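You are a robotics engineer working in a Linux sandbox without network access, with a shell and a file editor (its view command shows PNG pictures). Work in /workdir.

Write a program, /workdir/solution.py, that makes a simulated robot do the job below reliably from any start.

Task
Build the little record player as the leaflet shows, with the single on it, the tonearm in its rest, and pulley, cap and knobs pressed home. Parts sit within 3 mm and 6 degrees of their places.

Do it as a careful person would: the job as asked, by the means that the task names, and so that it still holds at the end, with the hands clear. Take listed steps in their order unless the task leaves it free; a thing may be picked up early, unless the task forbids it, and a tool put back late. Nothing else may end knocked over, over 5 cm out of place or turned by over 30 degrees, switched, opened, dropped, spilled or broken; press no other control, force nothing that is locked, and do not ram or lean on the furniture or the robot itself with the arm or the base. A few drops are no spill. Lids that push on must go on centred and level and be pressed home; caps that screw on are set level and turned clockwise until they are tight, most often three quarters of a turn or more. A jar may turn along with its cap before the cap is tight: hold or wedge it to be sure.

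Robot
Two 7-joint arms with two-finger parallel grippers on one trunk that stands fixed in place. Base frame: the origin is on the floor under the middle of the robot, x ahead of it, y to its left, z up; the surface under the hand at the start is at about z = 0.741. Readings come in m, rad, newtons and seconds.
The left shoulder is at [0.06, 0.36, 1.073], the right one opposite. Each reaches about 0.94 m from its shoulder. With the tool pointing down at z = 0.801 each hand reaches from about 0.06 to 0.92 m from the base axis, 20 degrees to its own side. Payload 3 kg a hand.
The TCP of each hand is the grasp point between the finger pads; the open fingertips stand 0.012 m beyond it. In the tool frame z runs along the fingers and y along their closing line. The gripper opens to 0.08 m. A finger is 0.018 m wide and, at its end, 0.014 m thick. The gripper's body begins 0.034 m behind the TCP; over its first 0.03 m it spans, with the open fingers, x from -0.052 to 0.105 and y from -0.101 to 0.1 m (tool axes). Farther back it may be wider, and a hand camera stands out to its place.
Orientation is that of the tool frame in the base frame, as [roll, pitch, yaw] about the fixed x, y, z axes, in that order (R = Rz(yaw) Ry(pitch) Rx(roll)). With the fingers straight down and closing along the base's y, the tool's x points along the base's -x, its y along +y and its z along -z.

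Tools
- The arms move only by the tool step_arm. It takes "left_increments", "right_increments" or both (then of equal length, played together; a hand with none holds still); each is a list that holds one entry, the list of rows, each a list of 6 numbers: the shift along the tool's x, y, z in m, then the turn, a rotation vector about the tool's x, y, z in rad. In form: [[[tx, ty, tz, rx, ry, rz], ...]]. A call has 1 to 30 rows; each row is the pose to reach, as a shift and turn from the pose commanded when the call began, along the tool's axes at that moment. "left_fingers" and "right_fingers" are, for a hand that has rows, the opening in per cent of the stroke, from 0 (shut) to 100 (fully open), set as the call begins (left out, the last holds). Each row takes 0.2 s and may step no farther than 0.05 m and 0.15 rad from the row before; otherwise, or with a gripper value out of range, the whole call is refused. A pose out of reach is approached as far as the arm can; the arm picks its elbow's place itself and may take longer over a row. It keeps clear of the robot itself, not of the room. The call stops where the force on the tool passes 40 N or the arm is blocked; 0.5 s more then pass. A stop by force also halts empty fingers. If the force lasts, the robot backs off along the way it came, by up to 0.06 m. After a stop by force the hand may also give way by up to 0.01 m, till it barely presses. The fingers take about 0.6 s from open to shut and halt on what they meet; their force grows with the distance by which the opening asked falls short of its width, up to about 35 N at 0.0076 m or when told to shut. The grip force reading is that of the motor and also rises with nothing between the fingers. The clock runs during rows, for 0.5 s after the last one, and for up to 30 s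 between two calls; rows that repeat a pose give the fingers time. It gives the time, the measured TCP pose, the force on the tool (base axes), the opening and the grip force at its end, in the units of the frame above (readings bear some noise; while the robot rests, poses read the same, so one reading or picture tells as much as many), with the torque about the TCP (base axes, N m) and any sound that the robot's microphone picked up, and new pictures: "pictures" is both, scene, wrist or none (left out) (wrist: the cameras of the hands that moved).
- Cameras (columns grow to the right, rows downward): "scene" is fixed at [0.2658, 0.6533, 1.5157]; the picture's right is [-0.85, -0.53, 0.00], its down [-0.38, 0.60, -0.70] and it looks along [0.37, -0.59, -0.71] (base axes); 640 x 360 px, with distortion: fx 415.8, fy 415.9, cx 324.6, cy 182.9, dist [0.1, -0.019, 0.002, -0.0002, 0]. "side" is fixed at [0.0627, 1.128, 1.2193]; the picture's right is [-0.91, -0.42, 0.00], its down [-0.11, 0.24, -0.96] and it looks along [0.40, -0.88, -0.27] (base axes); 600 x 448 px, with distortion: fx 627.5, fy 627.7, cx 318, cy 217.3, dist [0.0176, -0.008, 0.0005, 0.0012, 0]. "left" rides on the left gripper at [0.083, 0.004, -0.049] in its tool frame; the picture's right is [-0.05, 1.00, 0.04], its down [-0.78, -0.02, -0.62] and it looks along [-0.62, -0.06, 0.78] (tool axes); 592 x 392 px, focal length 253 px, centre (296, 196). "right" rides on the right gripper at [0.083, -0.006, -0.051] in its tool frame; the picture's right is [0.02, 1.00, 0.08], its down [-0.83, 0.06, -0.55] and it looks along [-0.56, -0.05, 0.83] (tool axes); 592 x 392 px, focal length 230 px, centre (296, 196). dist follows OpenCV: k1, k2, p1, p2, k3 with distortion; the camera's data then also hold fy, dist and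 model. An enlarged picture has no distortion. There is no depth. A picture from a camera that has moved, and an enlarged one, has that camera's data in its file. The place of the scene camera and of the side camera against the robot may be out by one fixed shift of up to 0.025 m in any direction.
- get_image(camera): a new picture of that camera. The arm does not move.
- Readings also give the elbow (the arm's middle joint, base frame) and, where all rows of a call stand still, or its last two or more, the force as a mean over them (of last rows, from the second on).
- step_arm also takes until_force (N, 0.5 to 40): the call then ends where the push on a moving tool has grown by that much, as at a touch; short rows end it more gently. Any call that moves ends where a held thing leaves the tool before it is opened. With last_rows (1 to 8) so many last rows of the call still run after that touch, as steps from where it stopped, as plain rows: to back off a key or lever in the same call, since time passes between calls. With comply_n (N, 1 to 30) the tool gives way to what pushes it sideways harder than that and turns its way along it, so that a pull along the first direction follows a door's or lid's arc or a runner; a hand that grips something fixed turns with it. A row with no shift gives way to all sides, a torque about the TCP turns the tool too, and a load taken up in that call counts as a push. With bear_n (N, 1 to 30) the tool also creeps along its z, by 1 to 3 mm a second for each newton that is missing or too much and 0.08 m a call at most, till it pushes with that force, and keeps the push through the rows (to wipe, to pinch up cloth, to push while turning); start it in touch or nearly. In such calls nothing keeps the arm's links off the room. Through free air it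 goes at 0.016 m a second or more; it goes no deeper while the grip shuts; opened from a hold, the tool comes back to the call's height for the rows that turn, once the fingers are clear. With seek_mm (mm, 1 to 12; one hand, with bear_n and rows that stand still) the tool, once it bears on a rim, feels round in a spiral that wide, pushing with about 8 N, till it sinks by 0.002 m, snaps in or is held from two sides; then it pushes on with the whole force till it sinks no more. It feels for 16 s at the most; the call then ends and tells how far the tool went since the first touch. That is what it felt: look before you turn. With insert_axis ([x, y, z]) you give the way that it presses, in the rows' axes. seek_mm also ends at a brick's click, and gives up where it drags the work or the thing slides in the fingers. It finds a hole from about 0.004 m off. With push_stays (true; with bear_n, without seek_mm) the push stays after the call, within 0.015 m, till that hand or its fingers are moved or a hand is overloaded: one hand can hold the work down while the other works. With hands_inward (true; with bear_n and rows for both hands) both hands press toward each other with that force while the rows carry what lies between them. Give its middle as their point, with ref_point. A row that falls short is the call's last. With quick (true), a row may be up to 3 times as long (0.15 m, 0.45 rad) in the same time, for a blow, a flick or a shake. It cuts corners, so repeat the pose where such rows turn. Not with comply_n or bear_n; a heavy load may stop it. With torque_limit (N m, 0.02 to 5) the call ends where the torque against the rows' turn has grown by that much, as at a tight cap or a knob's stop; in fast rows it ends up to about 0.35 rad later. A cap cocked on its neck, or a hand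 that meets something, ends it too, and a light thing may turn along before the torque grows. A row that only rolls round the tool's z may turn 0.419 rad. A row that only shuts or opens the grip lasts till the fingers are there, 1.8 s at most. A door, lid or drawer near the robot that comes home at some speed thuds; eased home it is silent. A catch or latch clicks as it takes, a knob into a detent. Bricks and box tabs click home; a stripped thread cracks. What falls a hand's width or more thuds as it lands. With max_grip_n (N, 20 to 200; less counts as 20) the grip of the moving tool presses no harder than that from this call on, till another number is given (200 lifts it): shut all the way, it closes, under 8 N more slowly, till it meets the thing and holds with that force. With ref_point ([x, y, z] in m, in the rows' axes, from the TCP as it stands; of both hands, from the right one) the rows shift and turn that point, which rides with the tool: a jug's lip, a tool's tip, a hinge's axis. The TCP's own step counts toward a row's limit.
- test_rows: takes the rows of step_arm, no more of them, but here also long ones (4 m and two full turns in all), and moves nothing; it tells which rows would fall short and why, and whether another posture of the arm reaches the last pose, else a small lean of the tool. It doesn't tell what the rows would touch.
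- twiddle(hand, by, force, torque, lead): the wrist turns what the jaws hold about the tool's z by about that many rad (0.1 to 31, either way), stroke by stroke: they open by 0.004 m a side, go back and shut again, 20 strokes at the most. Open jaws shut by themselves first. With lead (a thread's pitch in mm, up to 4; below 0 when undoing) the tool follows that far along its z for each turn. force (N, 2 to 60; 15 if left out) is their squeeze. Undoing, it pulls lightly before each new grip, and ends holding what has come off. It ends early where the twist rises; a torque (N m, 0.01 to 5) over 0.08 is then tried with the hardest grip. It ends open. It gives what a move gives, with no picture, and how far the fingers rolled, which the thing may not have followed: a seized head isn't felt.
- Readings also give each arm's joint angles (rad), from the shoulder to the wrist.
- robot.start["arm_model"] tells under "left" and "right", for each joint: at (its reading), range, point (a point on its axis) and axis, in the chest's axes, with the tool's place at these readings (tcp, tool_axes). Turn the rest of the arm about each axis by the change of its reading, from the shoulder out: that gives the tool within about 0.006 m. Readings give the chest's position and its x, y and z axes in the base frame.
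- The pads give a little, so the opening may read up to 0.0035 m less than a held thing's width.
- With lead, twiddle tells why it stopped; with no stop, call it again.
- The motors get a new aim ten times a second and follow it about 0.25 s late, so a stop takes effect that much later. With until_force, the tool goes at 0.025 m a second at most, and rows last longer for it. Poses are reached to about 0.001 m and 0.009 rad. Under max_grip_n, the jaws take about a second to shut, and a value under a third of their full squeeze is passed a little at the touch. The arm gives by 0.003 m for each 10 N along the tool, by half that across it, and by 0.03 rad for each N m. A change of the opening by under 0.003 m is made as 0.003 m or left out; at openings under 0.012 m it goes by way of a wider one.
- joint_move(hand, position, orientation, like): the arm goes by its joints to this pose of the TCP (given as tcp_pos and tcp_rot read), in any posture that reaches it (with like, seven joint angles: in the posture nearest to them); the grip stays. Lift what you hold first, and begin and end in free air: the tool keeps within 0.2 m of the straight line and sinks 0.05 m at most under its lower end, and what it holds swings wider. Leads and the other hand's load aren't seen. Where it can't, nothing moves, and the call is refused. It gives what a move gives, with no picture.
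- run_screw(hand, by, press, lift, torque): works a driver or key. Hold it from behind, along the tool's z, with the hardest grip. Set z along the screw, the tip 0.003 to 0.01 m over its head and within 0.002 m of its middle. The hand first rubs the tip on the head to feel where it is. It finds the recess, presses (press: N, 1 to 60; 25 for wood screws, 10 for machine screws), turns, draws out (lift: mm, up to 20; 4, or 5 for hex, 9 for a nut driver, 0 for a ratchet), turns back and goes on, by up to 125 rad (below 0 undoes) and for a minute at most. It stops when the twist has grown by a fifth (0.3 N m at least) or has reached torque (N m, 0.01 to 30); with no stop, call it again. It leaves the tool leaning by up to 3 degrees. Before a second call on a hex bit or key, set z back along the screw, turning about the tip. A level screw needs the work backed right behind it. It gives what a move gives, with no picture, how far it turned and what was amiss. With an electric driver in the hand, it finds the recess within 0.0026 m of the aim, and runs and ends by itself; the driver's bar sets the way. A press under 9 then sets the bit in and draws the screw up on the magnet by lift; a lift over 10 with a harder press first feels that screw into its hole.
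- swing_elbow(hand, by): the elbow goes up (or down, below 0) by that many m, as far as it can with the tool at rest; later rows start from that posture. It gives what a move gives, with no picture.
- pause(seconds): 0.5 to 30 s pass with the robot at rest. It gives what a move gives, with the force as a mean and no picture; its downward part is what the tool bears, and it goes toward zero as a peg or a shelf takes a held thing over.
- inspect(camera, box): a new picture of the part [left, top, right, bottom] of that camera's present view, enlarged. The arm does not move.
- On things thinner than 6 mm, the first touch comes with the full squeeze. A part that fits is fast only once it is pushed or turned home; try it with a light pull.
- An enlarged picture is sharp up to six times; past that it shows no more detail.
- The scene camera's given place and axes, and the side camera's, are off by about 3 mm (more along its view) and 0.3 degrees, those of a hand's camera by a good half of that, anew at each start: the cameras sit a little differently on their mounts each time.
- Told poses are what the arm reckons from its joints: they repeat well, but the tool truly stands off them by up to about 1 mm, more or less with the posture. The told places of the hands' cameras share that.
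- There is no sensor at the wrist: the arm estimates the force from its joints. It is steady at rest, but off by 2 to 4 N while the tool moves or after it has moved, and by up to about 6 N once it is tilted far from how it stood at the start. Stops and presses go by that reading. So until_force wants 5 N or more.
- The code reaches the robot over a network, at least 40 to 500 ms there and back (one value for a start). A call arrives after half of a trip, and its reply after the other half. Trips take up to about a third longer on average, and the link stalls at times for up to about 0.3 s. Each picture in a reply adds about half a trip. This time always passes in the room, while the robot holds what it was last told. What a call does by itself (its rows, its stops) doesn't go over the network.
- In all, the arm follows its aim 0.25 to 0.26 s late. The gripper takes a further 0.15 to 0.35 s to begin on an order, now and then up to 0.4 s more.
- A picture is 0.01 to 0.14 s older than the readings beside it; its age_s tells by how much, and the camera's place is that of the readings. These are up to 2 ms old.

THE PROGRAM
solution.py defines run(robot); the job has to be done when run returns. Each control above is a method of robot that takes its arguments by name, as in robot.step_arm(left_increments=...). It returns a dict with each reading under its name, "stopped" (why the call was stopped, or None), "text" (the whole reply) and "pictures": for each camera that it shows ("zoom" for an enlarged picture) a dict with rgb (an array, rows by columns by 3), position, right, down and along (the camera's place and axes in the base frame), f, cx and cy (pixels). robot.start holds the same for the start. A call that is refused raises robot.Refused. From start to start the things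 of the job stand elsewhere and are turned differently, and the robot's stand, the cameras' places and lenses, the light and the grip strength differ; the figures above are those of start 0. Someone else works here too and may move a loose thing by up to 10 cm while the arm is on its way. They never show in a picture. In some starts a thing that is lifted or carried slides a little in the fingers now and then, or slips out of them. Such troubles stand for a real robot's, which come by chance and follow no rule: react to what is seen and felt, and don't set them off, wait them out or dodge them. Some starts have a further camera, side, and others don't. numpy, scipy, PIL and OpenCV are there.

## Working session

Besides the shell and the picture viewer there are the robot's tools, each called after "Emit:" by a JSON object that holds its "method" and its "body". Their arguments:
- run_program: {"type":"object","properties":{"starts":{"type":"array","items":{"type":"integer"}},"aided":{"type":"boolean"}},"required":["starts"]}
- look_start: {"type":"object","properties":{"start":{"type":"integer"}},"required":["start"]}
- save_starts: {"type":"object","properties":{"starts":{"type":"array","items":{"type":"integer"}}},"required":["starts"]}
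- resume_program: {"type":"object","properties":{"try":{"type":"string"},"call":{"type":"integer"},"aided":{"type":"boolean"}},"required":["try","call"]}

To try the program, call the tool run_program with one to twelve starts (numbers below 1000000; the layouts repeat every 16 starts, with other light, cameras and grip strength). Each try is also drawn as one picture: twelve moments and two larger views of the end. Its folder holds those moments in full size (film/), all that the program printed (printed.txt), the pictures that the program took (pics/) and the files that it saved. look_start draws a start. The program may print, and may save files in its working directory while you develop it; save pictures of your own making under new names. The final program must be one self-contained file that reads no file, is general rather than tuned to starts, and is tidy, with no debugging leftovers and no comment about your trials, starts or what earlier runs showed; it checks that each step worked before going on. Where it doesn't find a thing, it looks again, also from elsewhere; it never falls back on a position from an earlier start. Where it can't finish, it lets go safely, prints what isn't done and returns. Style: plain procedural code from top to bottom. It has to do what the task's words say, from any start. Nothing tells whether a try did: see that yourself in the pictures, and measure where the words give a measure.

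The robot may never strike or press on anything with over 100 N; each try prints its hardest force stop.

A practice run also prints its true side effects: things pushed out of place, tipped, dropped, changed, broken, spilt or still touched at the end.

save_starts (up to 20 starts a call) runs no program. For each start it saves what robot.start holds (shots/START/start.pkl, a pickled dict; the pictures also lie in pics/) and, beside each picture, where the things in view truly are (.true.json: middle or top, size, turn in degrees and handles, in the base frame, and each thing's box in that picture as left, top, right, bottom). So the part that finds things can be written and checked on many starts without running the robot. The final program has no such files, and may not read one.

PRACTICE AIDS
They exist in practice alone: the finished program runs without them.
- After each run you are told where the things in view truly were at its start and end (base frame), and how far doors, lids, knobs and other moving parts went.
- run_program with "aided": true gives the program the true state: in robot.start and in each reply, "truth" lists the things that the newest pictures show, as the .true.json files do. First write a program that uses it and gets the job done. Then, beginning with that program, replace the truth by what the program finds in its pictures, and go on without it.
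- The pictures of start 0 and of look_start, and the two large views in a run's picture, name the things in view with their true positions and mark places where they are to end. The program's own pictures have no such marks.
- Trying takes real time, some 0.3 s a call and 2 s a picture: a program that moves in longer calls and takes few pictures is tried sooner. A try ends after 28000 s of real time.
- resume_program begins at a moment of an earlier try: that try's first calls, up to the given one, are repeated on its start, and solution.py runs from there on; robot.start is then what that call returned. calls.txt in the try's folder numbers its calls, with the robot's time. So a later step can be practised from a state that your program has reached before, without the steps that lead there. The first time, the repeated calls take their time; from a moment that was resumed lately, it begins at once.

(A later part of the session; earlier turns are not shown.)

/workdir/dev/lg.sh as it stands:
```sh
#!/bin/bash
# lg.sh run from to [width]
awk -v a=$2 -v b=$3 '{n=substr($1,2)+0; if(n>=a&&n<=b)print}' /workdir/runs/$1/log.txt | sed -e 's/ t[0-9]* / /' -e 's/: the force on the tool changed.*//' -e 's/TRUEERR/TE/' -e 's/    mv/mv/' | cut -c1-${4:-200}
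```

Emit:
{"method": "run_program", "body": {"starts": [17,18,19,20,21,22,24,28,31,45], "aided": true}}

```text
start 17: the program ran to its end; ended at 1092 s after 536 calls; force stops 0; side effects: none; picture: runs/018_start17/film.png
truly, at the start (base frame, m): record player plinth middle [0.621, 0.137, 0.803], turned -88.0 degrees; idler wheel middle [0.383, 0.359, 0.759], turned 90.0 degrees; white bearing ring middle [0.432, 0.46, 0.758], turned 5.0 degrees; spoked platter middle [0.547, 0.384, 0.761], turned -71.0 degrees; yellow single adaptor middle [0.46, 0.294, 0.76], turned 68.0 degrees; vinyl single middle [0.649, -0.159, 0.789], turned 104.0 degrees; arm pillar middle [0.462, -0.24, 0.768], turned -37.0 degrees; red arm rest middle [0.51, -0.207, 0.774], turned 22.0 degrees; tonearm middle [0.444, 0.13, 0.777], turned -174.0 degrees; brass counterweight middle [0.68, -0.26, 0.76], turned -10.0 degrees; motor pulley middle [0.383, 0.472, 0.76], turned 83.0 degrees; steel pivot cap middle [0.439, -0.145, 0.761], turned 81.0 degrees; cream knob middle [0.412, 0.055, 0.761], turned -104.0 degrees; cream knob middle [0.448, -0.096, 0.761], turned 106.0 degrees; record player project board middle [0.569, 0.121, 0.769], turned -84.0 degrees; record player leaflet middle [0.902, 0.318, 0.867], turned -85.0 degrees
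truly, at the end (base frame, m): record player plinth middle [0.621, 0.137, 0.803], turned -88.0 degrees; idler wheel middle [0.692, 0.109, 0.812], turned 62.0 degrees; white bearing ring middle [0.619, 0.176, 0.802], turned 7.0 degrees; spoked platter middle [0.62, 0.177, 0.814], turned -73.0 degrees; yellow single adaptor middle [0.619, 0.177, 0.828], turned 72.0 degrees; vinyl single middle [0.619, 0.178, 0.823], turned 105.0 degrees; arm pillar middle [0.689, 0.036, 0.813], turned -34.0 degrees; red arm rest middle [0.6, 0.032, 0.818], turned 92.0 degrees; tonearm middle [0.634, 0.029, 0.837], turned -88.0 degrees; brass counterweight middle [0.722, 0.037, 0.844], turned -7.0 degrees; motor pulley middle [0.696, 0.086, 0.811], turned -108.0 degrees; steel pivot cap middle [0.689, 0.036, 0.85], turned 83.0 degrees; cream knob middle [0.531, 0.252, 0.809], turned -117.0 degrees; cream knob middle [0.538, 0.082, 0.809], turned 168.0 degrees; purple band t-shirt middle [0.695, 0.732, 0.787], its own corners (two of the hem, then the upper outer ends) [[0.565, 0.719, 0.748], [0.7, 0.757, 0.745], [0.604, 0.6, 0.745], [0.61, 0.788, 0.745]], the middle of its top edge [0.825, 0.716, 0.749], 13% lying open
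JUDGE tonearm [-0.8 0 -2.6] t0 y0.0
calls 536 pics 184 real 1501 cpu 133
The record player is built.

start 18: the program ran to its end; ended at 1053 s after 560 calls; force stops 0; side effects: none; picture: runs/018_start18/film.png
truly, at the start (base frame, m): record player plinth middle [0.684, 0.013, 0.794], turned -93.0 degrees; idler wheel middle [0.524, 0.276, 0.753], turned -35.0 degrees; white bearing ring middle [0.47, 0.184, 0.75], turned -127.0 degrees; spoked platter middle [0.672, 0.308, 0.756], turned -129.0 degrees; yellow single adaptor middle [0.503, 0.18, 0.755], turned 68.0 degrees; vinyl single middle [0.73, -0.241, 0.782], turned -51.0 degrees; arm pillar middle [0.483, -0.093, 0.753], turned -164.0 degrees; red arm rest middle [0.494, -0.132, 0.758], turned -177.0 degrees; tonearm middle [0.53, 0.025, 0.771], turned -173.0 degrees; brass counterweight middle [0.804, -0.132, 0.755], turned 80.0 degrees; motor pulley middle [0.612, 0.192, 0.755], turned 22.0 degrees; steel pivot cap middle [0.747, -0.335, 0.756], turned 128.0 degrees; cream knob middle [0.529, -0.21, 0.756], turned -38.0 degrees; cream knob middle [0.554, -0.175, 0.756], turned 46.0 degrees; record player project board middle [0.647, 0.019, 0.763], turned -83.0 degrees; record player leaflet middle [0.94, 0.119, 0.872], turned -84.0 degrees
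truly, at the end (base frame, m): record player plinth middle [0.685, 0.013, 0.794], turned -93.0 degrees; idler wheel middle [0.749, -0.019, 0.803], turned -38.0 degrees; white bearing ring middle [0.687, 0.05, 0.794], turned 172.0 degrees; spoked platter middle [0.687, 0.05, 0.805], turned -139.0 degrees; yellow single adaptor middle [0.687, 0.05, 0.818], turned 64.0 degrees; vinyl single middle [0.687, 0.05, 0.813], turned -56.0 degrees; arm pillar middle [0.74, -0.087, 0.804], turned -152.0 degrees; red arm rest middle [0.657, -0.082, 0.809], turned -94.0 degrees; tonearm middle [0.688, -0.088, 0.827], turned -94.0 degrees; brass counterweight middle [0.77, -0.089, 0.833], turned 92.0 degrees; motor pulley middle [0.751, -0.04, 0.803], turned 69.0 degrees; steel pivot cap middle [0.739, -0.087, 0.839], turned 129.0 degrees; cream knob middle [0.603, -0.03, 0.8], turned 19.0 degrees; cream knob middle [0.611, 0.128, 0.8], turned 13.0 degrees
JUDGE tonearm [-1.3 -0.3 -1.9] t0 y-1.0
calls 560 pics 190 real 1488 cpu 135
The record player is built.

start 19: the program ran to its end; ended at 988 s after 554 calls; force stops 0; side effects: wj amp nut1 tipped; picture: runs/018_start19/film.png
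truly, at the start (base frame, m): record player plinth middle [0.641, 0.001, 0.802], turned -105.0 degrees; idler wheel middle [0.546, 0.286, 0.758], turned -37.0 degrees; white bearing ring middle [0.722, 0.35, 0.757], turned -9.0 degrees; spoked platter middle [0.716, 0.235, 0.761], turned -87.0 degrees; yellow single adaptor middle [0.536, 0.206, 0.76], turned -128.0 degrees; vinyl single middle [0.637, -0.296, 0.789], turned 102.0 degrees; arm pillar middle [0.595, -0.441, 0.754], turned 172.0 degrees; red arm rest middle [0.456, -0.102, 0.773], turned 109.0 degrees; tonearm middle [0.495, 0.026, 0.777], turned 174.0 degrees; brass counterweight middle [0.443, -0.285, 0.76], turned -72.0 degrees; motor pulley middle [0.585, 0.348, 0.76], turned -152.0 degrees; steel pivot cap middle [0.508, -0.208, 0.761], turned 178.0 degrees; cream knob middle [0.516, -0.167, 0.761], turned 145.0 degrees; cream knob middle [0.43, -0.322, 0.761], turned 136.0 degrees; record player project board middle [0.614, -0.007, 0.769], turned -96.0 degrees
truly, at the end (base frame, m): record player plinth middle [0.641, 0.001, 0.802], turned -105.0 degrees; idler wheel middle [0.701, -0.046, 0.811], turned 23.0 degrees; white bearing ring middle [0.651, 0.039, 0.801], turned -9.0 degrees; spoked platter middle [0.652, 0.039, 0.813], turned -90.0 degrees; yellow single adaptor middle [0.652, 0.039, 0.827], turned -127.0 degrees; vinyl single middle [0.652, 0.038, 0.822], turned 133.0 degrees; arm pillar middle [0.676, -0.114, 0.812], turned -50.0 degrees; red arm rest middle [0.591, -0.092, 0.817], turned 75.0 degrees; tonearm middle [0.622, -0.105, 0.836], turned -105.0 degrees; brass counterweight middle [0.708, -0.123, 0.843], turned 74.0 degrees; motor pulley middle [0.698, -0.069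, 0.811], turned 99.0 degrees; steel pivot cap middle [0.676, -0.114, 0.849], turned 179.0 degrees; cream knob middle [0.59, 0.136, 0.808], turned 85.0 degrees; cream knob middle [0.547, -0.026, 0.808], turned 166.0 degrees
JUDGE tonearm [-0.3 0 -2.3] t0 y0.0
calls 554 pics 192 real 1763 cpu 137
The record player is built.

start 20: the program ran to its end; ended at 1170 s after 528 calls; force stops 0; side effects: none; picture: runs/018_start20/film.png
truly, at the start (base frame, m): record player plinth middle [0.671, 0.002, 0.803], turned -91.0 degrees; idler wheel middle [0.486, -0.018, 0.76], turned 64.0 degrees; white bearing ring middle [0.549, 0.206, 0.759], turned -160.0 degrees; spoked platter middle [0.68, 0.324, 0.763], turned 178.0 degrees; yellow single adaptor middle [0.512, 0.187, 0.762], turned -34.0 degrees; vinyl single middle [0.678, -0.28, 0.79], turned -83.0 degrees; arm pillar middle [0.559, -0.219, 0.77], turned -138.0 degrees; red arm rest middle [0.458, -0.171, 0.765], turned 129.0 degrees; tonearm middle [0.509, 0.017, 0.778], turned 179.0 degrees; brass counterweight middle [0.63, -0.174, 0.762], turned 42.0 degrees; motor pulley middle [0.569, 0.301, 0.762], turned -12.0 degrees; steel pivot cap middle [0.554, -0.308, 0.763], turned 154.0 degrees; cream knob middle [0.495, -0.16, 0.763], turned -79.0 degrees; cream knob middle [0.609, -0.385, 0.763], turned -66.0 degrees; record player project board middle [0.627, -0.005, 0.77], turned -91.0 degrees; record player leaflet middle [1.004, 0.052, 0.875], turned -90.0 degrees
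truly, at the end (base frame, m): record player plinth middle [0.672, 0.002, 0.803], turned -91.0 degrees; idler wheel middle [0.739, -0.029, 0.812], turned 152.0 degrees; white bearing ring middle [0.673, 0.04, 0.802], turned -161.0 degrees; spoked platter middle [0.672, 0.04, 0.814], turned 179.0 degrees; yellow single adaptor middle [0.672, 0.04, 0.827], turned -33.0 degrees; vinyl single middle [0.673, 0.041, 0.822], turned -35.0 degrees; arm pillar middle [0.732, -0.099, 0.813], turned -140.0 degrees; red arm rest middle [0.646, -0.097, 0.818], turned 89.0 degrees; tonearm middle [0.679, -0.102, 0.836], turned -92.0 degrees; brass counterweight middle [0.764, -0.1, 0.843], turned 145.0 degrees; motor pulley middle [0.741, -0.051, 0.811], turned 59.0 degrees; steel pivot cap middle [0.731, -0.099, 0.848], turned 154.0 degrees; cream knob middle [0.592, 0.118, 0.809], turned -94.0 degrees; cream knob middle [0.589, -0.046, 0.809], turned -24.0 degrees
JUDGE tonearm [-1.2 -0 -2.3] t0 y-1.0
calls 528 pics 184 real 1617 cpu 126
The record player is built.

start 21: the program ran to its end; ended at 1094 s after 548 calls; force stops 0; side effects: none; picture: runs/018_start21/film.png
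truly, at the start (base frame, m): record player plinth middle [0.623, -0.198, 0.799], turned -103.0 degrees; idler wheel middle [0.511, 0.19, 0.756], turned -27.0 degrees; white bearing ring middle [0.574, 0.058, 0.755], turned 167.0 degrees; spoked platter middle [0.704, 0.137, 0.759], turned 52.0 degrees; yellow single adaptor middle [0.471, 0.025, 0.757], turned 136.0 degrees; vinyl single middle [0.604, -0.449, 0.786], turned -91.0 degrees; arm pillar middle [0.384, -0.356, 0.756], turned -13.0 degrees; red arm rest middle [0.384, -0.42, 0.761], turned -42.0 degrees; tonearm middle [0.462, -0.135, 0.774], turned 175.0 degrees; brass counterweight middle [0.378, -0.505, 0.748], turned -140.0 degrees; motor pulley middle [0.479, 0.208, 0.758], turned -91.0 degrees; steel pivot cap middle [0.417, -0.48, 0.759], turned 148.0 degrees; cream knob middle [0.526, -0.574, 0.749], turned 145.0 degrees; cream knob middle [0.41, -0.45, 0.759], turned 164.0 degrees; record player project board middle [0.58, -0.166, 0.766], turned -95.0 degrees
truly, at the end (base frame, m): record player plinth middle [0.624, -0.198, 0.799], turned -103.0 degrees; idler wheel middle [0.684, -0.242, 0.808], turned 47.0 degrees; white bearing ring middle [0.633, -0.16, 0.798], turned 169.0 degrees; spoked platter middle [0.632, -0.161, 0.809], turned 47.0 degrees; yellow single adaptor middle [0.632, -0.16, 0.823], turned 136.0 degrees; vinyl single middle [0.632, -0.161, 0.818], turned -98.0 degrees; arm pillar middle [0.663, -0.31, 0.808], turned -11.0 degrees; red arm rest middle [0.578, -0.291, 0.813], turned 77.0 degrees; tonearm middle [0.609, -0.302, 0.832], turned -103.0 degrees; brass counterweight middle [0.694, -0.318, 0.839], turned -139.0 degrees; motor pulley middle [0.682, -0.265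, 0.807], turned -137.0 degrees; steel pivot cap middle [0.662, -0.31, 0.844], turned -179.0 degrees; cream knob middle [0.532, -0.228, 0.805], turned 132.0 degrees; cream knob middle [0.569, -0.067, 0.805], turned 136.0 degrees; folded purple t-shirt middle [0.691, 0.728, 0.771], turned -94.0 degrees
JUDGE tonearm [-1.3 -0.1 -2] t0 y0.0
calls 548 pics 188 real 1575 cpu 137
The record player is built.

start 22: the program ran to its end; ended at 1186 s after 556 calls; force stops 0; side effects: none; picture: runs/018_start22/film.png
truly, at the start (base frame, m): record player plinth middle [0.615, -0.036, 0.797], turned -80.0 degrees; idler wheel middle [0.47, 0.26, 0.753], turned 120.0 degrees; white bearing ring middle [0.568, 0.136, 0.752], turned -25.0 degrees; spoked platter middle [0.616, 0.292, 0.756], turned 129.0 degrees; yellow single adaptor middle [0.447, 0.119, 0.754], turned 141.0 degrees; vinyl single middle [0.666, -0.34, 0.784], turned 93.0 degrees; arm pillar middle [0.683, -0.216, 0.763], turned -175.0 degrees; red arm rest middle [0.416, -0.131, 0.758], turned -176.0 degrees; tonearm middle [0.461, -0.046, 0.772], turned -175.0 degrees; brass counterweight middle [0.466, -0.335, 0.755], turned 85.0 degrees; motor pulley middle [0.485, 0.159, 0.755], turned -167.0 degrees; steel pivot cap middle [0.492, -0.452, 0.756], turned 171.0 degrees; cream knob middle [0.691, -0.428, 0.756], turned -56.0 degrees; cream knob middle [0.607, -0.418, 0.756], turned 34.0 degrees; record player leaflet middle [0.919, 0.065, 0.865], turned -84.0 degrees; record player project board middle [0.587, -0.056, 0.763], turned -85.0 degrees
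truly, at the end (base frame, m): record player plinth middle [0.616, -0.036, 0.797], turned -80.0 degrees; idler wheel middle [0.691, -0.055, 0.806], turned 176.0 degrees; spoked platter middle [0.609, 0.003, 0.808], turned 129.0 degrees; yellow single adaptor middle [0.609, 0.004, 0.823], turned 135.0 degrees; vinyl single middle [0.609, 0.003, 0.817], turned 88.0 degrees; arm pillar middle [0.697, -0.128, 0.807], turned -166.0 degrees; red arm rest middle [0.609, -0.143, 0.813], turned -80.0 degrees; tonearm middle [0.643, -0.142, 0.832], turned -81.0 degrees; brass counterweight middle [0.73, -0.123, 0.839], turned 109.0 degrees; motor pulley middle [0.698, -0.077, 0.806], turned 89.0 degrees; steel pivot cap middle [0.697, -0.128, 0.845], turned 180.0 degrees; cream knob middle [0.54, -0.101, 0.804], turned -2.0 degrees; cream knob middle [0.511, 0.067, 0.804], turned 30.0 degrees; purple band t-shirt middle [0.718, 0.554, 0.781], its own corners (two of the hem, then the upper outer ends) [[0.587, 0.542, 0.742], [0.723, 0.579, 0.739], [0.626, 0.422, 0.739], [0.633, 0.61, 0.739]], the middle of its top edge [0.848, 0.537, 0.743], 13% lying open; folded purple t-shirt middle [0.532, 0.844, 0.767], turned -84.0 degrees
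JUDGE tonearm [-0.9 -1.1 -2.1] t0 y-1.0
calls 556 pics 195 real 1658 cpu 139
The record player is built.

start 24: the program ran to its end; ended at 1352 s after 587 calls; force stops 1, the hardest at 40 N; side effects: none; picture: runs/018_start24/film.png
truly, at the start (base frame, m): record player plinth middle [0.589, -0.021, 0.805], turned -102.0 degrees; idler wheel middle [0.681, 0.153, 0.764], turned -10.0 degrees; white bearing ring middle [0.407, 0.113, 0.763], turned -6.0 degrees; spoked platter middle [0.571, 0.284, 0.767], turned 179.0 degrees; yellow single adaptor middle [0.43, 0.149, 0.765], turned -67.0 degrees; vinyl single middle [0.596, -0.297, 0.793], turned 94.0 degrees; arm pillar middle [0.442, -0.197, 0.773], turned -38.0 degrees; red arm rest middle [0.36, -0.179, 0.769], turned 116.0 degrees; tonearm middle [0.426, -0.005, 0.782], turned -180.0 degrees; brass counterweight middle [0.491, -0.201, 0.766], turned -83.0 degrees; motor pulley middle [0.547, -0.406, 0.766], turned 30.0 degrees; steel pivot cap middle [0.395, -0.388, 0.767], turned 15.0 degrees; cream knob middle [0.662, -0.213, 0.767], turned 129.0 degrees; cream knob middle [0.4, 0.315, 0.767], turned -32.0 degrees; record player leaflet middle [0.86, 0.145, 0.883], turned -81.0 degrees; record player project board middle [0.543, -0.024, 0.774], turned -90.0 degrees
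truly, at the end (base frame, m): record player plinth middle [0.589, -0.021, 0.805], turned -101.0 degrees; idler wheel middle [0.649, -0.064, 0.814], turned 8.0 degrees; white bearing ring middle [0.597, 0.015, 0.805], turned -2.0 degrees; spoked platter middle [0.597, 0.015, 0.816], turned 169.0 degrees; yellow single adaptor middle [0.597, 0.015, 0.83], turned -79.0 degrees; vinyl single middle [0.597, 0.015, 0.825], turned 92.0 degrees; arm pillar middle [0.629, -0.13, 0.815], turned -34.0 degrees; red arm rest middle [0.546, -0.113, 0.82], turned 78.0 degrees; tonearm middle [0.577, -0.124, 0.838], turned -102.0 degrees; brass counterweight middle [0.66, -0.137, 0.845], turned -60.0 degrees; motor pulley middle [0.647, -0.085, 0.814], turned -89.0 degrees; steel pivot cap middle [0.629, -0.13, 0.85], turned 18.0 degrees; cream knob middle [0.5, -0.053, 0.812], turned 117.0 degrees; cream knob middle [0.532, 0.105, 0.812], turned -58.0 degrees; purple band t-shirt middle [0.728, 0.556, 0.793], its own corners (two of the hem, then the upper outer ends) [[0.597, 0.558, 0.754], [0.736, 0.581, 0.751], [0.624, 0.435, 0.751], [0.65, 0.621, 0.751]], the middle of its top edge [0.856, 0.526, 0.755], 13% lying open; duster middle [0.706, -0.598, 0.765], its own corners [[0.648, -0.577, 0.762], [0.653, -0.659, 0.75], [0.787, -0.534, 0.75], [0.736, -0.461, 0.752]], 32% lying open
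JUDGE tonearm [-0 -0.8 -2] t0 y-1.0
calls 587 pics 199 real 1753 cpu 143
The record player is built.

start 28: the program ran to its end; ended at 1047 s after 546 calls; force stops 0; side effects: wj amp guard on the floor; picture: runs/018_start28/film.png
truly, at the start (base frame, m): record player plinth middle [0.572, -0.044, 0.799], turned -94.0 degrees; idler wheel middle [0.406, 0.168, 0.755], turned 75.0 degrees; white bearing ring middle [0.467, 0.327, 0.754], turned 132.0 degrees; spoked platter middle [0.609, 0.223, 0.758], turned -160.0 degrees; yellow single adaptor middle [0.437, 0.107, 0.757], turned 122.0 degrees; vinyl single middle [0.55, -0.354, 0.786], turned 76.0 degrees; arm pillar middle [0.337, -0.442, 0.765], turned 126.0 degrees; red arm rest middle [0.433, -0.286, 0.77], turned -23.0 degrees; tonearm middle [0.4, -0.037, 0.774], turned 175.0 degrees; brass counterweight middle [0.55, -0.247, 0.757], turned -122.0 degrees; motor pulley middle [0.4, 0.258, 0.757], turned 108.0 degrees; steel pivot cap middle [0.353, -0.343, 0.758], turned 65.0 degrees; cream knob middle [0.386, -0.272, 0.758], turned 142.0 degrees; cream knob middle [0.329, -0.233, 0.748], turned -159.0 degrees; record player project board middle [0.521, -0.068, 0.765], turned -95.0 degrees; record player leaflet middle [0.874, 0.039, 0.881], turned -85.0 degrees
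truly, at the end (base frame, m): record player plinth middle [0.572, -0.044, 0.799], turned -94.0 degrees; idler wheel middle [0.64, -0.08, 0.808], turned 146.0 degrees; white bearing ring middle [0.574, -0.005, 0.798], turned 128.0 degrees; spoked platter middle [0.575, -0.005, 0.81], turned -171.0 degrees; yellow single adaptor middle [0.574, -0.005, 0.824], turned 119.0 degrees; vinyl single middle [0.574, -0.005, 0.819], turned 77.0 degrees; arm pillar middle [0.629, -0.151, 0.809], turned 122.0 degrees; red arm rest middle [0.541, -0.145, 0.814], turned 86.0 degrees; tonearm middle [0.574, -0.152, 0.833], turned -94.0 degrees; brass counterweight middle [0.662, -0.154, 0.84], turned -36.0 degrees; motor pulley middle [0.642, -0.102, 0.808], turned -123.0 degrees; steel pivot cap middle [0.629, -0.151, 0.846], turned 77.0 degrees; cream knob middle [0.485, -0.09, 0.805], turned -178.0 degrees; cream knob middle [0.496, 0.079, 0.805], turned -179.0 degrees; duster middle [0.65, -0.639, 0.756], its own corners [[0.595, -0.614, 0.753], [0.594, -0.696, 0.741], [0.736, -0.581, 0.741], [0.69, -0.505, 0.743]], 32% lying open
JUDGE all tight
calls 546 pics 186 real 1672 cpu 132
The record player is built.

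start 31: the program ran to its end; ended at 1322 s after 607 calls; force stops 0; side effects: none; picture: runs/018_start31/film.png
truly, at the start (base frame, m): record player plinth middle [0.737, 0.064, 0.795], turned -101.0 degrees; idler wheel middle [0.571, 0.371, 0.751], turned -36.0 degrees; white bearing ring middle [0.546, 0.288, 0.75], turned -41.0 degrees; spoked platter middle [0.701, 0.367, 0.754], turned 112.0 degrees; yellow single adaptor middle [0.566, 0.205, 0.752], turned 10.0 degrees; vinyl single middle [0.774, -0.232, 0.781], turned 71.0 degrees; arm pillar middle [0.549, -0.311, 0.751], turned 28.0 degrees; red arm rest middle [0.574, -0.227, 0.766], turned 69.0 degrees; tonearm middle [0.583, 0.084, 0.769], turned -12.0 degrees; brass counterweight middle [0.556, -0.111, 0.753], turned 70.0 degrees; motor pulley middle [0.535, 0.135, 0.752], turned 83.0 degrees; steel pivot cap middle [0.656, -0.16, 0.754], turned -55.0 degrees; cream knob middle [0.643, -0.236, 0.754], turned -52.0 degrees; cream knob middle [0.698, -0.134, 0.754], turned 134.0 degrees; record player project board middle [0.699, 0.05, 0.761], turned -86.0 degrees
truly, at the end (base frame, m): record player plinth middle [0.739, 0.064, 0.795], turned -101.0 degrees; idler wheel middle [0.802, 0.019, 0.804], turned -106.0 degrees; white bearing ring middle [0.746, 0.103, 0.794], turned -51.0 degrees; spoked platter middle [0.746, 0.102, 0.806], turned 107.0 degrees; yellow single adaptor middle [0.746, 0.102, 0.821], turned 12.0 degrees; vinyl single middle [0.746, 0.102, 0.815], turned 72.0 degrees; arm pillar middle [0.783, -0.051, 0.805], turned 32.0 degrees; red arm rest middle [0.694, -0.034, 0.81], turned 79.0 degrees; tonearm middle [0.727, -0.045, 0.83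], turned -101.0 degrees; brass counterweight middle [0.815, -0.057, 0.837], turned 119.0 degrees; motor pulley middle [0.801, -0.003, 0.804], turned 48.0 degrees; steel pivot cap middle [0.782, -0.051, 0.842], turned -52.0 degrees; cream knob middle [0.645, 0.029, 0.801], turned -4.0 degrees; cream knob middle [0.677, 0.197, 0.801], turned 138.0 degrees
JUDGE all tight
calls 607 pics 201 real 1905 cpu 168
The record player is built.

start 45: the program ran to its end; ended at 1460 s after 687 calls; force stops 0; side effects: none; picture: runs/018_start45/film.png
truly, at the start (base frame, m): record player plinth middle [0.737, 0.017, 0.802], turned -88.0 degrees; idler wheel middle [0.66, 0.233, 0.757], turned 91.0 degrees; white bearing ring middle [0.556, 0.245, 0.756], turned 47.0 degrees; spoked platter middle [0.775, 0.329, 0.76], turned 79.0 degrees; yellow single adaptor middle [0.551, 0.157, 0.759], turned -16.0 degrees; vinyl single middle [0.75, -0.3, 0.788], turned -109.0 degrees; arm pillar middle [0.656, -0.191, 0.767], turned 89.0 degrees; red arm rest middle [0.531, -0.046, 0.772], turned 34.0 degrees; tonearm middle [0.564, 0.006, 0.776], turned -178.0 degrees; brass counterweight middle [0.65, -0.299, 0.759], turned -75.0 degrees; motor pulley middle [0.643, 0.287, 0.759], turned -138.0 degrees; steel pivot cap middle [0.546, -0.232, 0.76], turned -147.0 degrees; cream knob middle [0.84, -0.242, 0.76], turned -69.0 degrees; cream knob middle [0.69, -0.375, 0.76], turned 71.0 degrees; record player project board middle [0.689, -0.011, 0.768], turned -88.0 degrees
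truly, at the end (base frame, m): record player plinth middle [0.737, 0.016, 0.802], turned -88.0 degrees; idler wheel middle [0.81, -0.013, 0.811], turned 94.0 degrees; white bearing ring middle [0.736, 0.056, 0.801], turned 49.0 degrees; spoked platter middle [0.736, 0.056, 0.813], turned 75.0 degrees; yellow single adaptor middle [0.736, 0.056, 0.828], turned -15.0 degrees; vinyl single middle [0.737, 0.056, 0.822], turned -139.0 degrees; arm pillar middle [0.805, -0.087, 0.812], turned 91.0 degrees; red arm rest middle [0.716, -0.09, 0.817], turned 92.0 degrees; tonearm middle [0.75, -0.093, 0.837], turned -88.0 degrees; brass counterweight middle [0.84, -0.086, 0.844], turned -71.0 degrees; motor pulley middle [0.814, -0.036, 0.811], turned 120.0 degrees; steel pivot cap middle [0.806, -0.087, 0.85], turned -145.0 degrees; cream knob middle [0.653, -0.039, 0.808], turned 76.0 degrees
JUDGE all tight
calls 687 pics 231 real 1991 cpu 187
The record player is built.
```

```bash
cd /workdir; python dev/ev.py 018 22; grep -h -E "touch|== single" runs/018*/log.txt | awk '{ if ($3=="touch") printf "touch %s ", $4; else printf "[ab %s an %s] ", $8, $10; if ($6<5 && $3!="touch") print "" }'
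```

```text
* start17 #536 snaps 4 sing3 | cal1.39; #47 SEARCH  6 0 ['ring',; first#136; #172 UNTANGLE pulley left [1.744,; #192 MET pulley at 9.45 rise; #311 held single 0.88 [0.8 -0.6 -1.4] [-1 0 0] TE[0.4 0.8 0.9]; #332 held rest 0.91 [-2.0 0.3 1.4] [0 0 0] TE[1.5 0.4 0.3]
* start18 #560 snaps 4 pull5 sing3 | cal2.76; #47 SEARCH  6 0 ['ring',; first#138; #146 held ring 0.75 [-0.6 0.2 0.1] [0 0 0] TE[2.2 -0.3 -0.1]; #350 held rest 0.76 [-0.3 2.0 -0.2] [-1 0 -1] TE[-0.1 0.4 -0.4]; #397 held tonearm 0.63 [0.9 -0.6 -0.6] [0 0 0] TE[1.0 -2.2 0.7]; #423 held cap 0.79 [-0.2 0.2 0.1] [0 0 3] TE[0.8 0.1 -0.5]; #426 MET cap at 6.64 rise
* start19 #554 snaps 4 sing3 pill3 | cal2.43; #46 SEARCH  6 0 ['ring',; first#139; #397 held tonearm 0.64 [-0.2 -0.2 -0.8] [-2 4 0] TE[-0.0 -0.3 -0.1]
* start20 #528 snaps 4 sing3 | cal1.6; #47 SEARCH  6 0 ['ring',; first#136; #223 MET idler at 11.1 rise
* start21 #548 snaps 4 pull5 sing3 | cal1.99; #40 SEARCH  6 0 ['ring',; first#129; #319 held single 0.89 [-5.8 -0.2 -1.3] [0 5 -1] TE[-0.7 -0.3 0.6]; #476 MET knob at 8.43 rise; #478 STOP it sank and bears again, or is held from; #478 SEEK knob [-3.44 -1.22; #509 held knob 0.57 [1.8 -0.6 1.1] [-1 -1 0] TE[0.2 0.2 0.8]; #511 held knob 0.70 [-1.4 0.5 -1.1] [1 1 0] TE[-0.2 -0.2 0.1]
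* start22 #556 snaps 4 sing3 weig3 | cal1.13; #47 SEARCH  6 0 ['ring',; first#144; #235 MET idler at 11.1 rise; #412 MET cap at 7.29 rise; #414 STOP it sank and bears again, or is held from; #414 SEEK cap [-0.5 0.21 0.; #438 pre weight 0.0495 [0.36 -0.32 0]; #446 SEARCH weight 1 0 ['weight'
* start24 #587 snaps 4 pull5 sing3 | cal0.896; #46 SEARCH  6 0 ['ring',; first#148; #176 SEARCH ring 1 0 ['pulley'; #210 UNTANGLE pulley left [2.831,; #272 MET idler at 10.6 rise; #274 STOP it sank and bears again, or is held from; #274 SEEK idler [-0.5 0.62 0.; #445 UNTANGLE cap right [0.922,; #460 MET cap at 6.84 rise; #487 STOP the force on the tool passed its limit a
* start28 #546 snaps 4 sing3 | #10 thud ; cal2.65; #46 SEARCH  6 0 ['ring',; first#135; #165 held pulley 0.62 [-0.9 -0.6 1.1] [1 4 1] TE[0.3 -1.2 0.1]; #236 UNTANGLE idler left [2.299,; #353 UNTANGLE pillar right [1.344,; #511 MET knob at 8.1 rise 1
* start31 #607 snaps 4 pull6 sing3 tone3 | cal1.32; #41 SEARCH  6 0 ['ring',; first#132; #200 held pulley 0.89 [0.8 -0.3 0.1] [1 3 0] TE[0.2 0.3 -0.9]; #220 held pulley 0.76 [1.0 1.2 -0.9] [0 -1 0] TE[0.5 -0.9 -0.3]; #225 MET pulley at 10.4 rise; #257 held idler 0.77 [-0.6 -0.0 0.1] [0 -3 0] TE[-0.0 0.3 -0.8]; #262 MET idler at 10.6 rise; #413 held tonearm 0.64 [5.2 -0.8 -1.2] [-1 0 0] TE[-1.8 -5.4 0.8]; #415 held tonearm 0.80 [0.0 0.1 -1.0] [1 0 0] TE[-5.8 1.4 2.8]; #418 MET tonearm at 23.5 rise; #420 STOP it sank and bears again, or is held from; #420 SEEK tonearm [-4.93 1.83 1; #423 held tonearm 0.80 [-5.4 -0.1 -2.1] [0 -8 0] TE[-0.4 -0.2 0.8]; #449 MET tonearm at 22.5 rise; #567 held knob 0.67 [-1.0 -0.4 0.7] [0 0 14] TE[-1.0 -0.4 -1.1]
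* start45 #687 snaps 4 sing5 tone3 knob9 | cal1.62; #37 SEARCH  6 0 ['ring',; first#140; #195 MET pulley at 10.5 rise; #197 STOP it sank and bears again, or is held from; #197 SEEK pulley [-0.48 -0.59; #235 MET idler at 10.4 rise; #315 STOP the held thing left the tool; the comman; #315 MISS single right goal <6; #315 UNTANGLE single right [0.677,; #319 LOST single <689.3 30.8 8; #333 STOP the held thing left the tool; the comman; #334 held single 0.18 [-2.3 -0.7 7.8] [0 0 0] TE[16.4 21.9 2.7]; #335 LOST single <731.7 105.3; #350 held single 0.86 [3.3 -0.6 -0.0] [0 0 0] TE[0.5 -0.5 0.6]; #353 plinth single 0.799 [0.35 -3.46 0.05]; #375 plinth rest 0.676 [0.47 2.07 -0.01]; #421 STOP the held thing left the tool; the comman; #421 LOST tonearm <611.4 -50.1; #432 SEARCH tonearm 1 0 ['tonearm; #447 held tonearm 0.82 [0.3 -1.5 -0.2] [-2 1 0] TE[0.8 0.2 0.3]; #537 thud knob
[ab -33.1 an 0.445] touch 4.58 [ab -30.4 an 10.5] [ab -0.33 an 0.214] 
[ab -31.3 an 0.168] touch 1.4 [ab -28.3 an 12.8] [ab 0.318 an 0.145] 
[ab -33 an 0.267] touch 2.77 [ab -30.7 an 16.3] [ab -0.403 an 0.115] 
[ab -32.5 an 0.288] touch 4.81 [ab -29.3 an 13.1] [ab 0.177 an 0.154] 
[ab -32.5 an 0.181] touch 0.773 [ab -32.6 an 23.8] [ab -0.0315 an 0.241] 
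[ab y-28 an err] 
[ab -34 an 0.172] touch 0.335 [ab -30.1 an 11.3] [ab -0.0837 an 0.0692] 
[ab y99 an err] 
[ab y-102 an err] 
[ab -31.9 an 0.127] touch 2.58 [ab -28.9 an 11.9] [ab -0.178 an 0.513] 
[ab -33.6 an 0.112] touch 3.78 [ab -30.1 an 12.9] [ab -0.129 an 0.136] 
[ab -34 an 0.043] touch 3.52 [ab -30.7 an 11.5] [ab -0.436 an 0.0354] 
[ab y-13 an err] 
[ab y62 an err] 
[ab -34.1 an 0.577] touch 5.06 [ab -30.4 an 11.1] [ab 11 an 9.05] [ab 9.36 an 11.3] [ab 0.0896 an 0.0748] 
```

View /workdir/runs/018_start28/film.png

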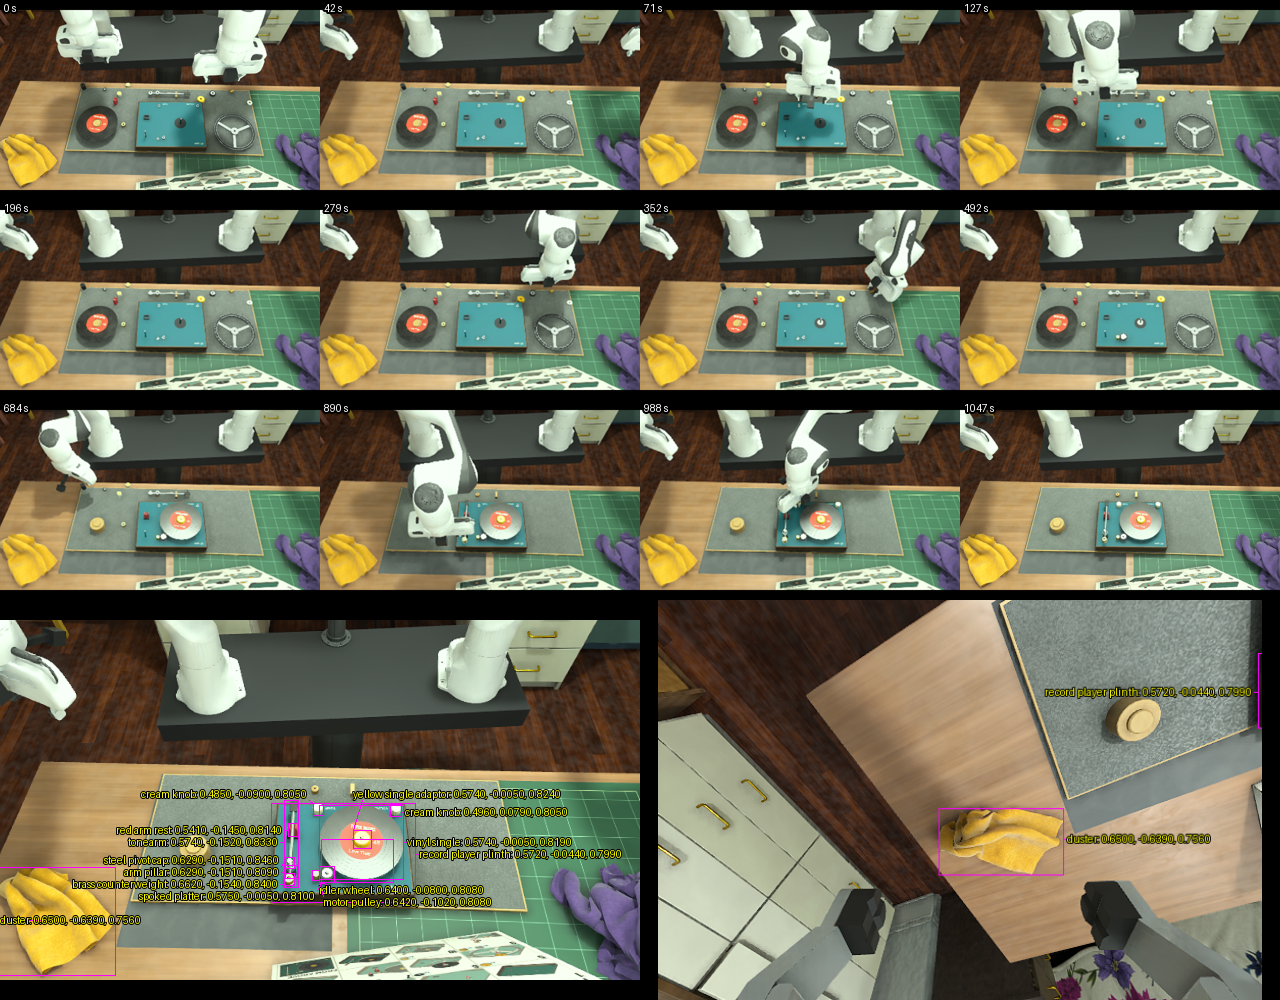

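```bash
cd /workdir && dev/lg.sh 018_start28 0 12 220; grep -m1 thud runs/018_start28/log.txt | cut -c1-30; dev/lg.sh 018_start24 478 492 330; cp solution.py /tmp/sol_018.py; cat > solution.py <<'EOF'
def run(robot):
    for k in range(5):
        r = robot.pause(seconds=20)
        print(r['clock'], [l for l in r['text'].split('\n') if 'heard' in l])
EOF
```

```text
#1mv r <428.9 -561.8 1093.2 y-29 t179.7> err [0.42 -0.44 0.2] F [2.5 2.2 -1.1] w79.9 g0 q -0.3 -0.4 -0.2 2.4 -0.1 1.1 0.1
#2mv l <551.3 59.8 1156.5 y0 t172.5> err [-0.64 -0.11 -0.12] F [-0.4 -1.5 -0.5] w79.9 g0 q 0.4 0.1 0.1 1.7 0.1 1.5 0.5
#4mv l <551.7 -70.0 1156.7 y0 t172.5> err [-0.24 0.09 0.08] F [-0.6 -1.2 -1.2] w79.9 g0 q 0.5 0.4 0.2 1.3 0.0 1.6 0.7
#5 plinth <569.4 -43.1 806.1 y-94 t0.0> 0.688
#6mv l <557.7 -39.3 1093.8 y-38 t171.6> err [0.54 0.59 -0.33] F [-1 -0.9 -0.2] w79.9 g0 q 0.5 0.4 0.3 1.5 -0.1 1.4 0.1
#7 calib left 0 0.15 0.36 <569.5 -43.9 804.3 y-94 t0.2> 0.776
#8mv l <587.4 -63.3 921.5 y-38 t174.3> err [0.12 0.42 0.4] F [-0.8 -0.4 -1.2] w79.9 g0 q 0.5 0.6 0.2 1.6 -0.1 1.1 0.1
#9 calib left 0 0.1 0.18 <569.4 -44.1 800.3 y-94 t0.2> 0.764
#10mv l <614.3 -22.6 913.1 y31 t162.7> err [-0.06 0.02 -0.39] F [-0.7 -1 -0.8] w79.9 g0 heard: thud q 0.5 0.6 0.1 1.6 0.2 1.1 1.0
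#11 calib left 1.2 0.3 0.18 <571.5 -46.0 800.5 y-94 t0.2> 0.78
#12mv l <487.3 -96.7 1056.5 y30 t168.3> err [0.16 0.58 0.34] F [-0.4 -0.9 -0.5] w79.9 g0 q 0.8 0.2 0.1 1.8 -0.2 1.1 1.5
#10 t17    mv l <614.3 -22.6 9
#478 identify <629.0 -129.5 850.4 y4 t0.9> cap0.75 cap0.75 cap0.74 cap0.74 cap0.53 TE [0 0.5 0.4] tilt 0
#478 == cap aside 0.692 above 0.219 angle 0.924
#479mv r <516.7 -133.2 871.5 y-0 t172.7> err [-0.07 0.4 -0.16] F [1.8 2.4 0.2] w79.6 g0 q 0.6 0.3 -0.1 2.3 0.1 0.7 0.3
#481mv r <516.0 -263.5 871.5 y-0 t172.7> err [-0.77 0.1 -0.16] F [1.4 2.2 -1] w79.6 g0 q 0.4 0.2 -0.2 2.4 0.1 0.7 0.1
#482 identify <491.9 -200.7 765.2 y-180 t0.4> weig0.81 weig0.81 weig0.81 weig0.81 weig0.81 TE [0.9 0.3 -0.8] tilt 0
#482 == weight aside 180 above -79.6 angle 0.403
#482 grip weight 3.84 right <491.8 -200.7 771.6 y105 t179.6> 0.0309
#483mv r <491.0 -200.4 808.1 y105 t179.8> err [-0.82 0.34 -0.08] F [3.6 0.9 0.3] w79.6 g0 q 0.3 0.3 0.1 2.5 -0.1 0.3 -1.4
#484 before grip 0.793 [-0.42 0.25 -0.03] TE [0.4 0.5 -0.9] tilt 0
#485mv r <491.1 -200.5 808.3 y105 t179.8> err [-0.6 0.19 0.13] F [3.5 0.9 0.3] w31.2 g0 q 0.3 0.3 0.1 2.5 -0.1 0.3 -1.4
#486mv r <491.3 -200.5 771.6 y105 t179.8> err [-0.1 -0.01 0.01] F [0.8 1.6 0] w31.2 g0 q 0.3 0.4 0.0 2.5 -0.1 0.2 -1.4
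#487mv r <490.9 -200.7 772.6 y105 t179.4> err [-0.49 -0.2 1.01] F [1 1.2 1.4] w15.6 g32 stops so far: 1, the hardest at 40 N stopped in row 2 (right hand): the force on the tool passed its limit at 40 N (the readings are from after the stop); the commanded pose is now the measured one q 0.3 0.4 0.0 2.5 -0.1 0.2 -1.4
#488mv r <491.1 -200.7 797.5 y105 t179.4> err [0.2 0 -0.1] F [1.5 1.6 -1.3] w15.6 g31 stops so far: 1, the hardest at 40 N q 0.3 0.3 0.1 2.5 -0.1 0.3 -1.4
#489 held [0.83] change [0.14 0.17 -0.09] [0.35 0.11 -0] TE [0.5 0.3 -0.9] tilt 1
#489 destination 1.13 <659.7 -136.3 852.2 y123 t179.8> True
#490mv r <660.0 -136.4 877.8 y123 t179.9> err [0.28 -0.14 -0.06] F [2.2 0.9 0.2] w15.6 g32 stops so far: 1, the hardest at 40 N q 0.2 0.5 0.1 1.9 -0.1 0.8 -1.7
#491 held [0.87] change [0.06 0.25 0.08] [-0.03 0.03 0] TE [0.2 0.5 -0.7] tilt 0
#491 destination 1.03 <659.9 -136.1 852.2 y123 t179.8> True
#492 plinth 0.729 [0.04 -0.4 0.11] -0.0007
```

Emit:
{"method": "run_program", "body": {"starts": [19,28], "aided": true}}

```text
start 19: the program ran to its end; ended at 103 s after 5 calls; force stops 0; side effects: wj amp nut1 tipped; picture: runs/019_start19/film.png
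truly, at the start (base frame, m): record player plinth middle [0.641, 0.001, 0.802], turned -105.0 degrees; idler wheel middle [0.546, 0.286, 0.758], turned -37.0 degrees; white bearing ring middle [0.722, 0.35, 0.757], turned -9.0 degrees; spoked platter middle [0.716, 0.235, 0.761], turned -87.0 degrees; yellow single adaptor middle [0.536, 0.206, 0.76], turned -128.0 degrees; vinyl single middle [0.637, -0.296, 0.789], turned 102.0 degrees; arm pillar middle [0.595, -0.441, 0.754], turned 172.0 degrees; red arm rest middle [0.456, -0.102, 0.773], turned 109.0 degrees; tonearm middle [0.495, 0.026, 0.777], turned 174.0 degrees; brass counterweight middle [0.443, -0.285, 0.76], turned -72.0 degrees; motor pulley middle [0.585, 0.348, 0.76], turned -152.0 degrees; steel pivot cap middle [0.508, -0.208, 0.761], turned 178.0 degrees; cream knob middle [0.516, -0.167, 0.761], turned 145.0 degrees; cream knob middle [0.43, -0.322, 0.761], turned 136.0 degrees; record player project board middle [0.614, -0.007, 0.769], turned -96.0 degrees
truly, at the end (base frame, m): record player plinth middle [0.641, 0.001, 0.802], turned -105.0 degrees; idler wheel middle [0.546, 0.286, 0.758], turned -37.0 degrees; white bearing ring middle [0.722, 0.35, 0.757], turned -9.0 degrees; spoked platter middle [0.716, 0.235, 0.761], turned -87.0 degrees; yellow single adaptor middle [0.536, 0.206, 0.76], turned -128.0 degrees; vinyl single middle [0.637, -0.296, 0.789], turned 102.0 degrees; arm pillar middle [0.595, -0.441, 0.754], turned 172.0 degrees; red arm rest middle [0.456, -0.102, 0.773], turned 109.0 degrees; tonearm middle [0.495, 0.026, 0.777], turned 174.0 degrees; brass counterweight middle [0.443, -0.285, 0.76], turned -72.0 degrees; motor pulley middle [0.585, 0.348, 0.76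], turned -152.0 degrees; steel pivot cap middle [0.508, -0.208, 0.761], turned 178.0 degrees; cream knob middle [0.516, -0.167, 0.761], turned 145.0 degrees; cream knob middle [0.43, -0.322, 0.761], turned 136.0 degrees; record player project board middle [0.614, -0.007, 0.769], turned -96.0 degrees
20.6 []
41.1 []
61.7 []
82.2 []
102.8 []

start 28: the program ran to its end; ended at 103 s after 5 calls; force stops 0; side effects: wj amp guard on the floor; picture: runs/019_start28/film.png
truly, at the start (base frame, m): record player plinth middle [0.572, -0.044, 0.799], turned -94.0 degrees; idler wheel middle [0.406, 0.168, 0.755], turned 75.0 degrees; white bearing ring middle [0.467, 0.327, 0.754], turned 132.0 degrees; spoked platter middle [0.609, 0.223, 0.758], turned -160.0 degrees; yellow single adaptor middle [0.437, 0.107, 0.757], turned 122.0 degrees; vinyl single middle [0.55, -0.354, 0.786], turned 76.0 degrees; arm pillar middle [0.337, -0.442, 0.765], turned 126.0 degrees; red arm rest middle [0.433, -0.286, 0.77], turned -23.0 degrees; tonearm middle [0.4, -0.037, 0.774], turned 175.0 degrees; brass counterweight middle [0.55, -0.247, 0.757], turned -122.0 degrees; motor pulley middle [0.4, 0.258, 0.757], turned 108.0 degrees; steel pivot cap middle [0.353, -0.343, 0.758], turned 65.0 degrees; cream knob middle [0.386, -0.272, 0.758], turned 142.0 degrees; cream knob middle [0.329, -0.233, 0.748], turned -159.0 degrees; record player project board middle [0.521, -0.068, 0.765], turned -95.0 degrees; record player leaflet middle [0.874, 0.039, 0.881], turned -85.0 degrees
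truly, at the end (base frame, m): record player plinth middle [0.572, -0.044, 0.799], turned -94.0 degrees; idler wheel middle [0.406, 0.168, 0.755], turned 75.0 degrees; white bearing ring middle [0.467, 0.327, 0.754], turned 132.0 degrees; spoked platter middle [0.609, 0.223, 0.758], turned -160.0 degrees; yellow single adaptor middle [0.437, 0.107, 0.757], turned 122.0 degrees; vinyl single middle [0.55, -0.354, 0.786], turned 76.0 degrees; arm pillar middle [0.337, -0.442, 0.765], turned 126.0 degrees; red arm rest middle [0.433, -0.286, 0.77], turned -23.0 degrees; tonearm middle [0.4, -0.037, 0.774], turned 175.0 degrees; brass counterweight middle [0.55, -0.247, 0.757], turned -122.0 degrees; motor pulley middle [0.4, 0.258, 0.757], turned 108.0 degrees; steel pivot cap middle [0.353, -0.343, 0.758], turned 65.0 degrees; cream knob middle [0.386, -0.272, 0.758], turned 142.0 degrees; cream knob middle [0.329, -0.233, 0.748], turned -159.0 degrees; record player project board middle [0.521, -0.068, 0.765], turned -95.0 degrees; record player leaflet middle [0.874, 0.039, 0.881], turned -85.0 degrees
20.6 ['heard: thud']
41.1 []
61.7 []
82.3 []
102.9 []
```

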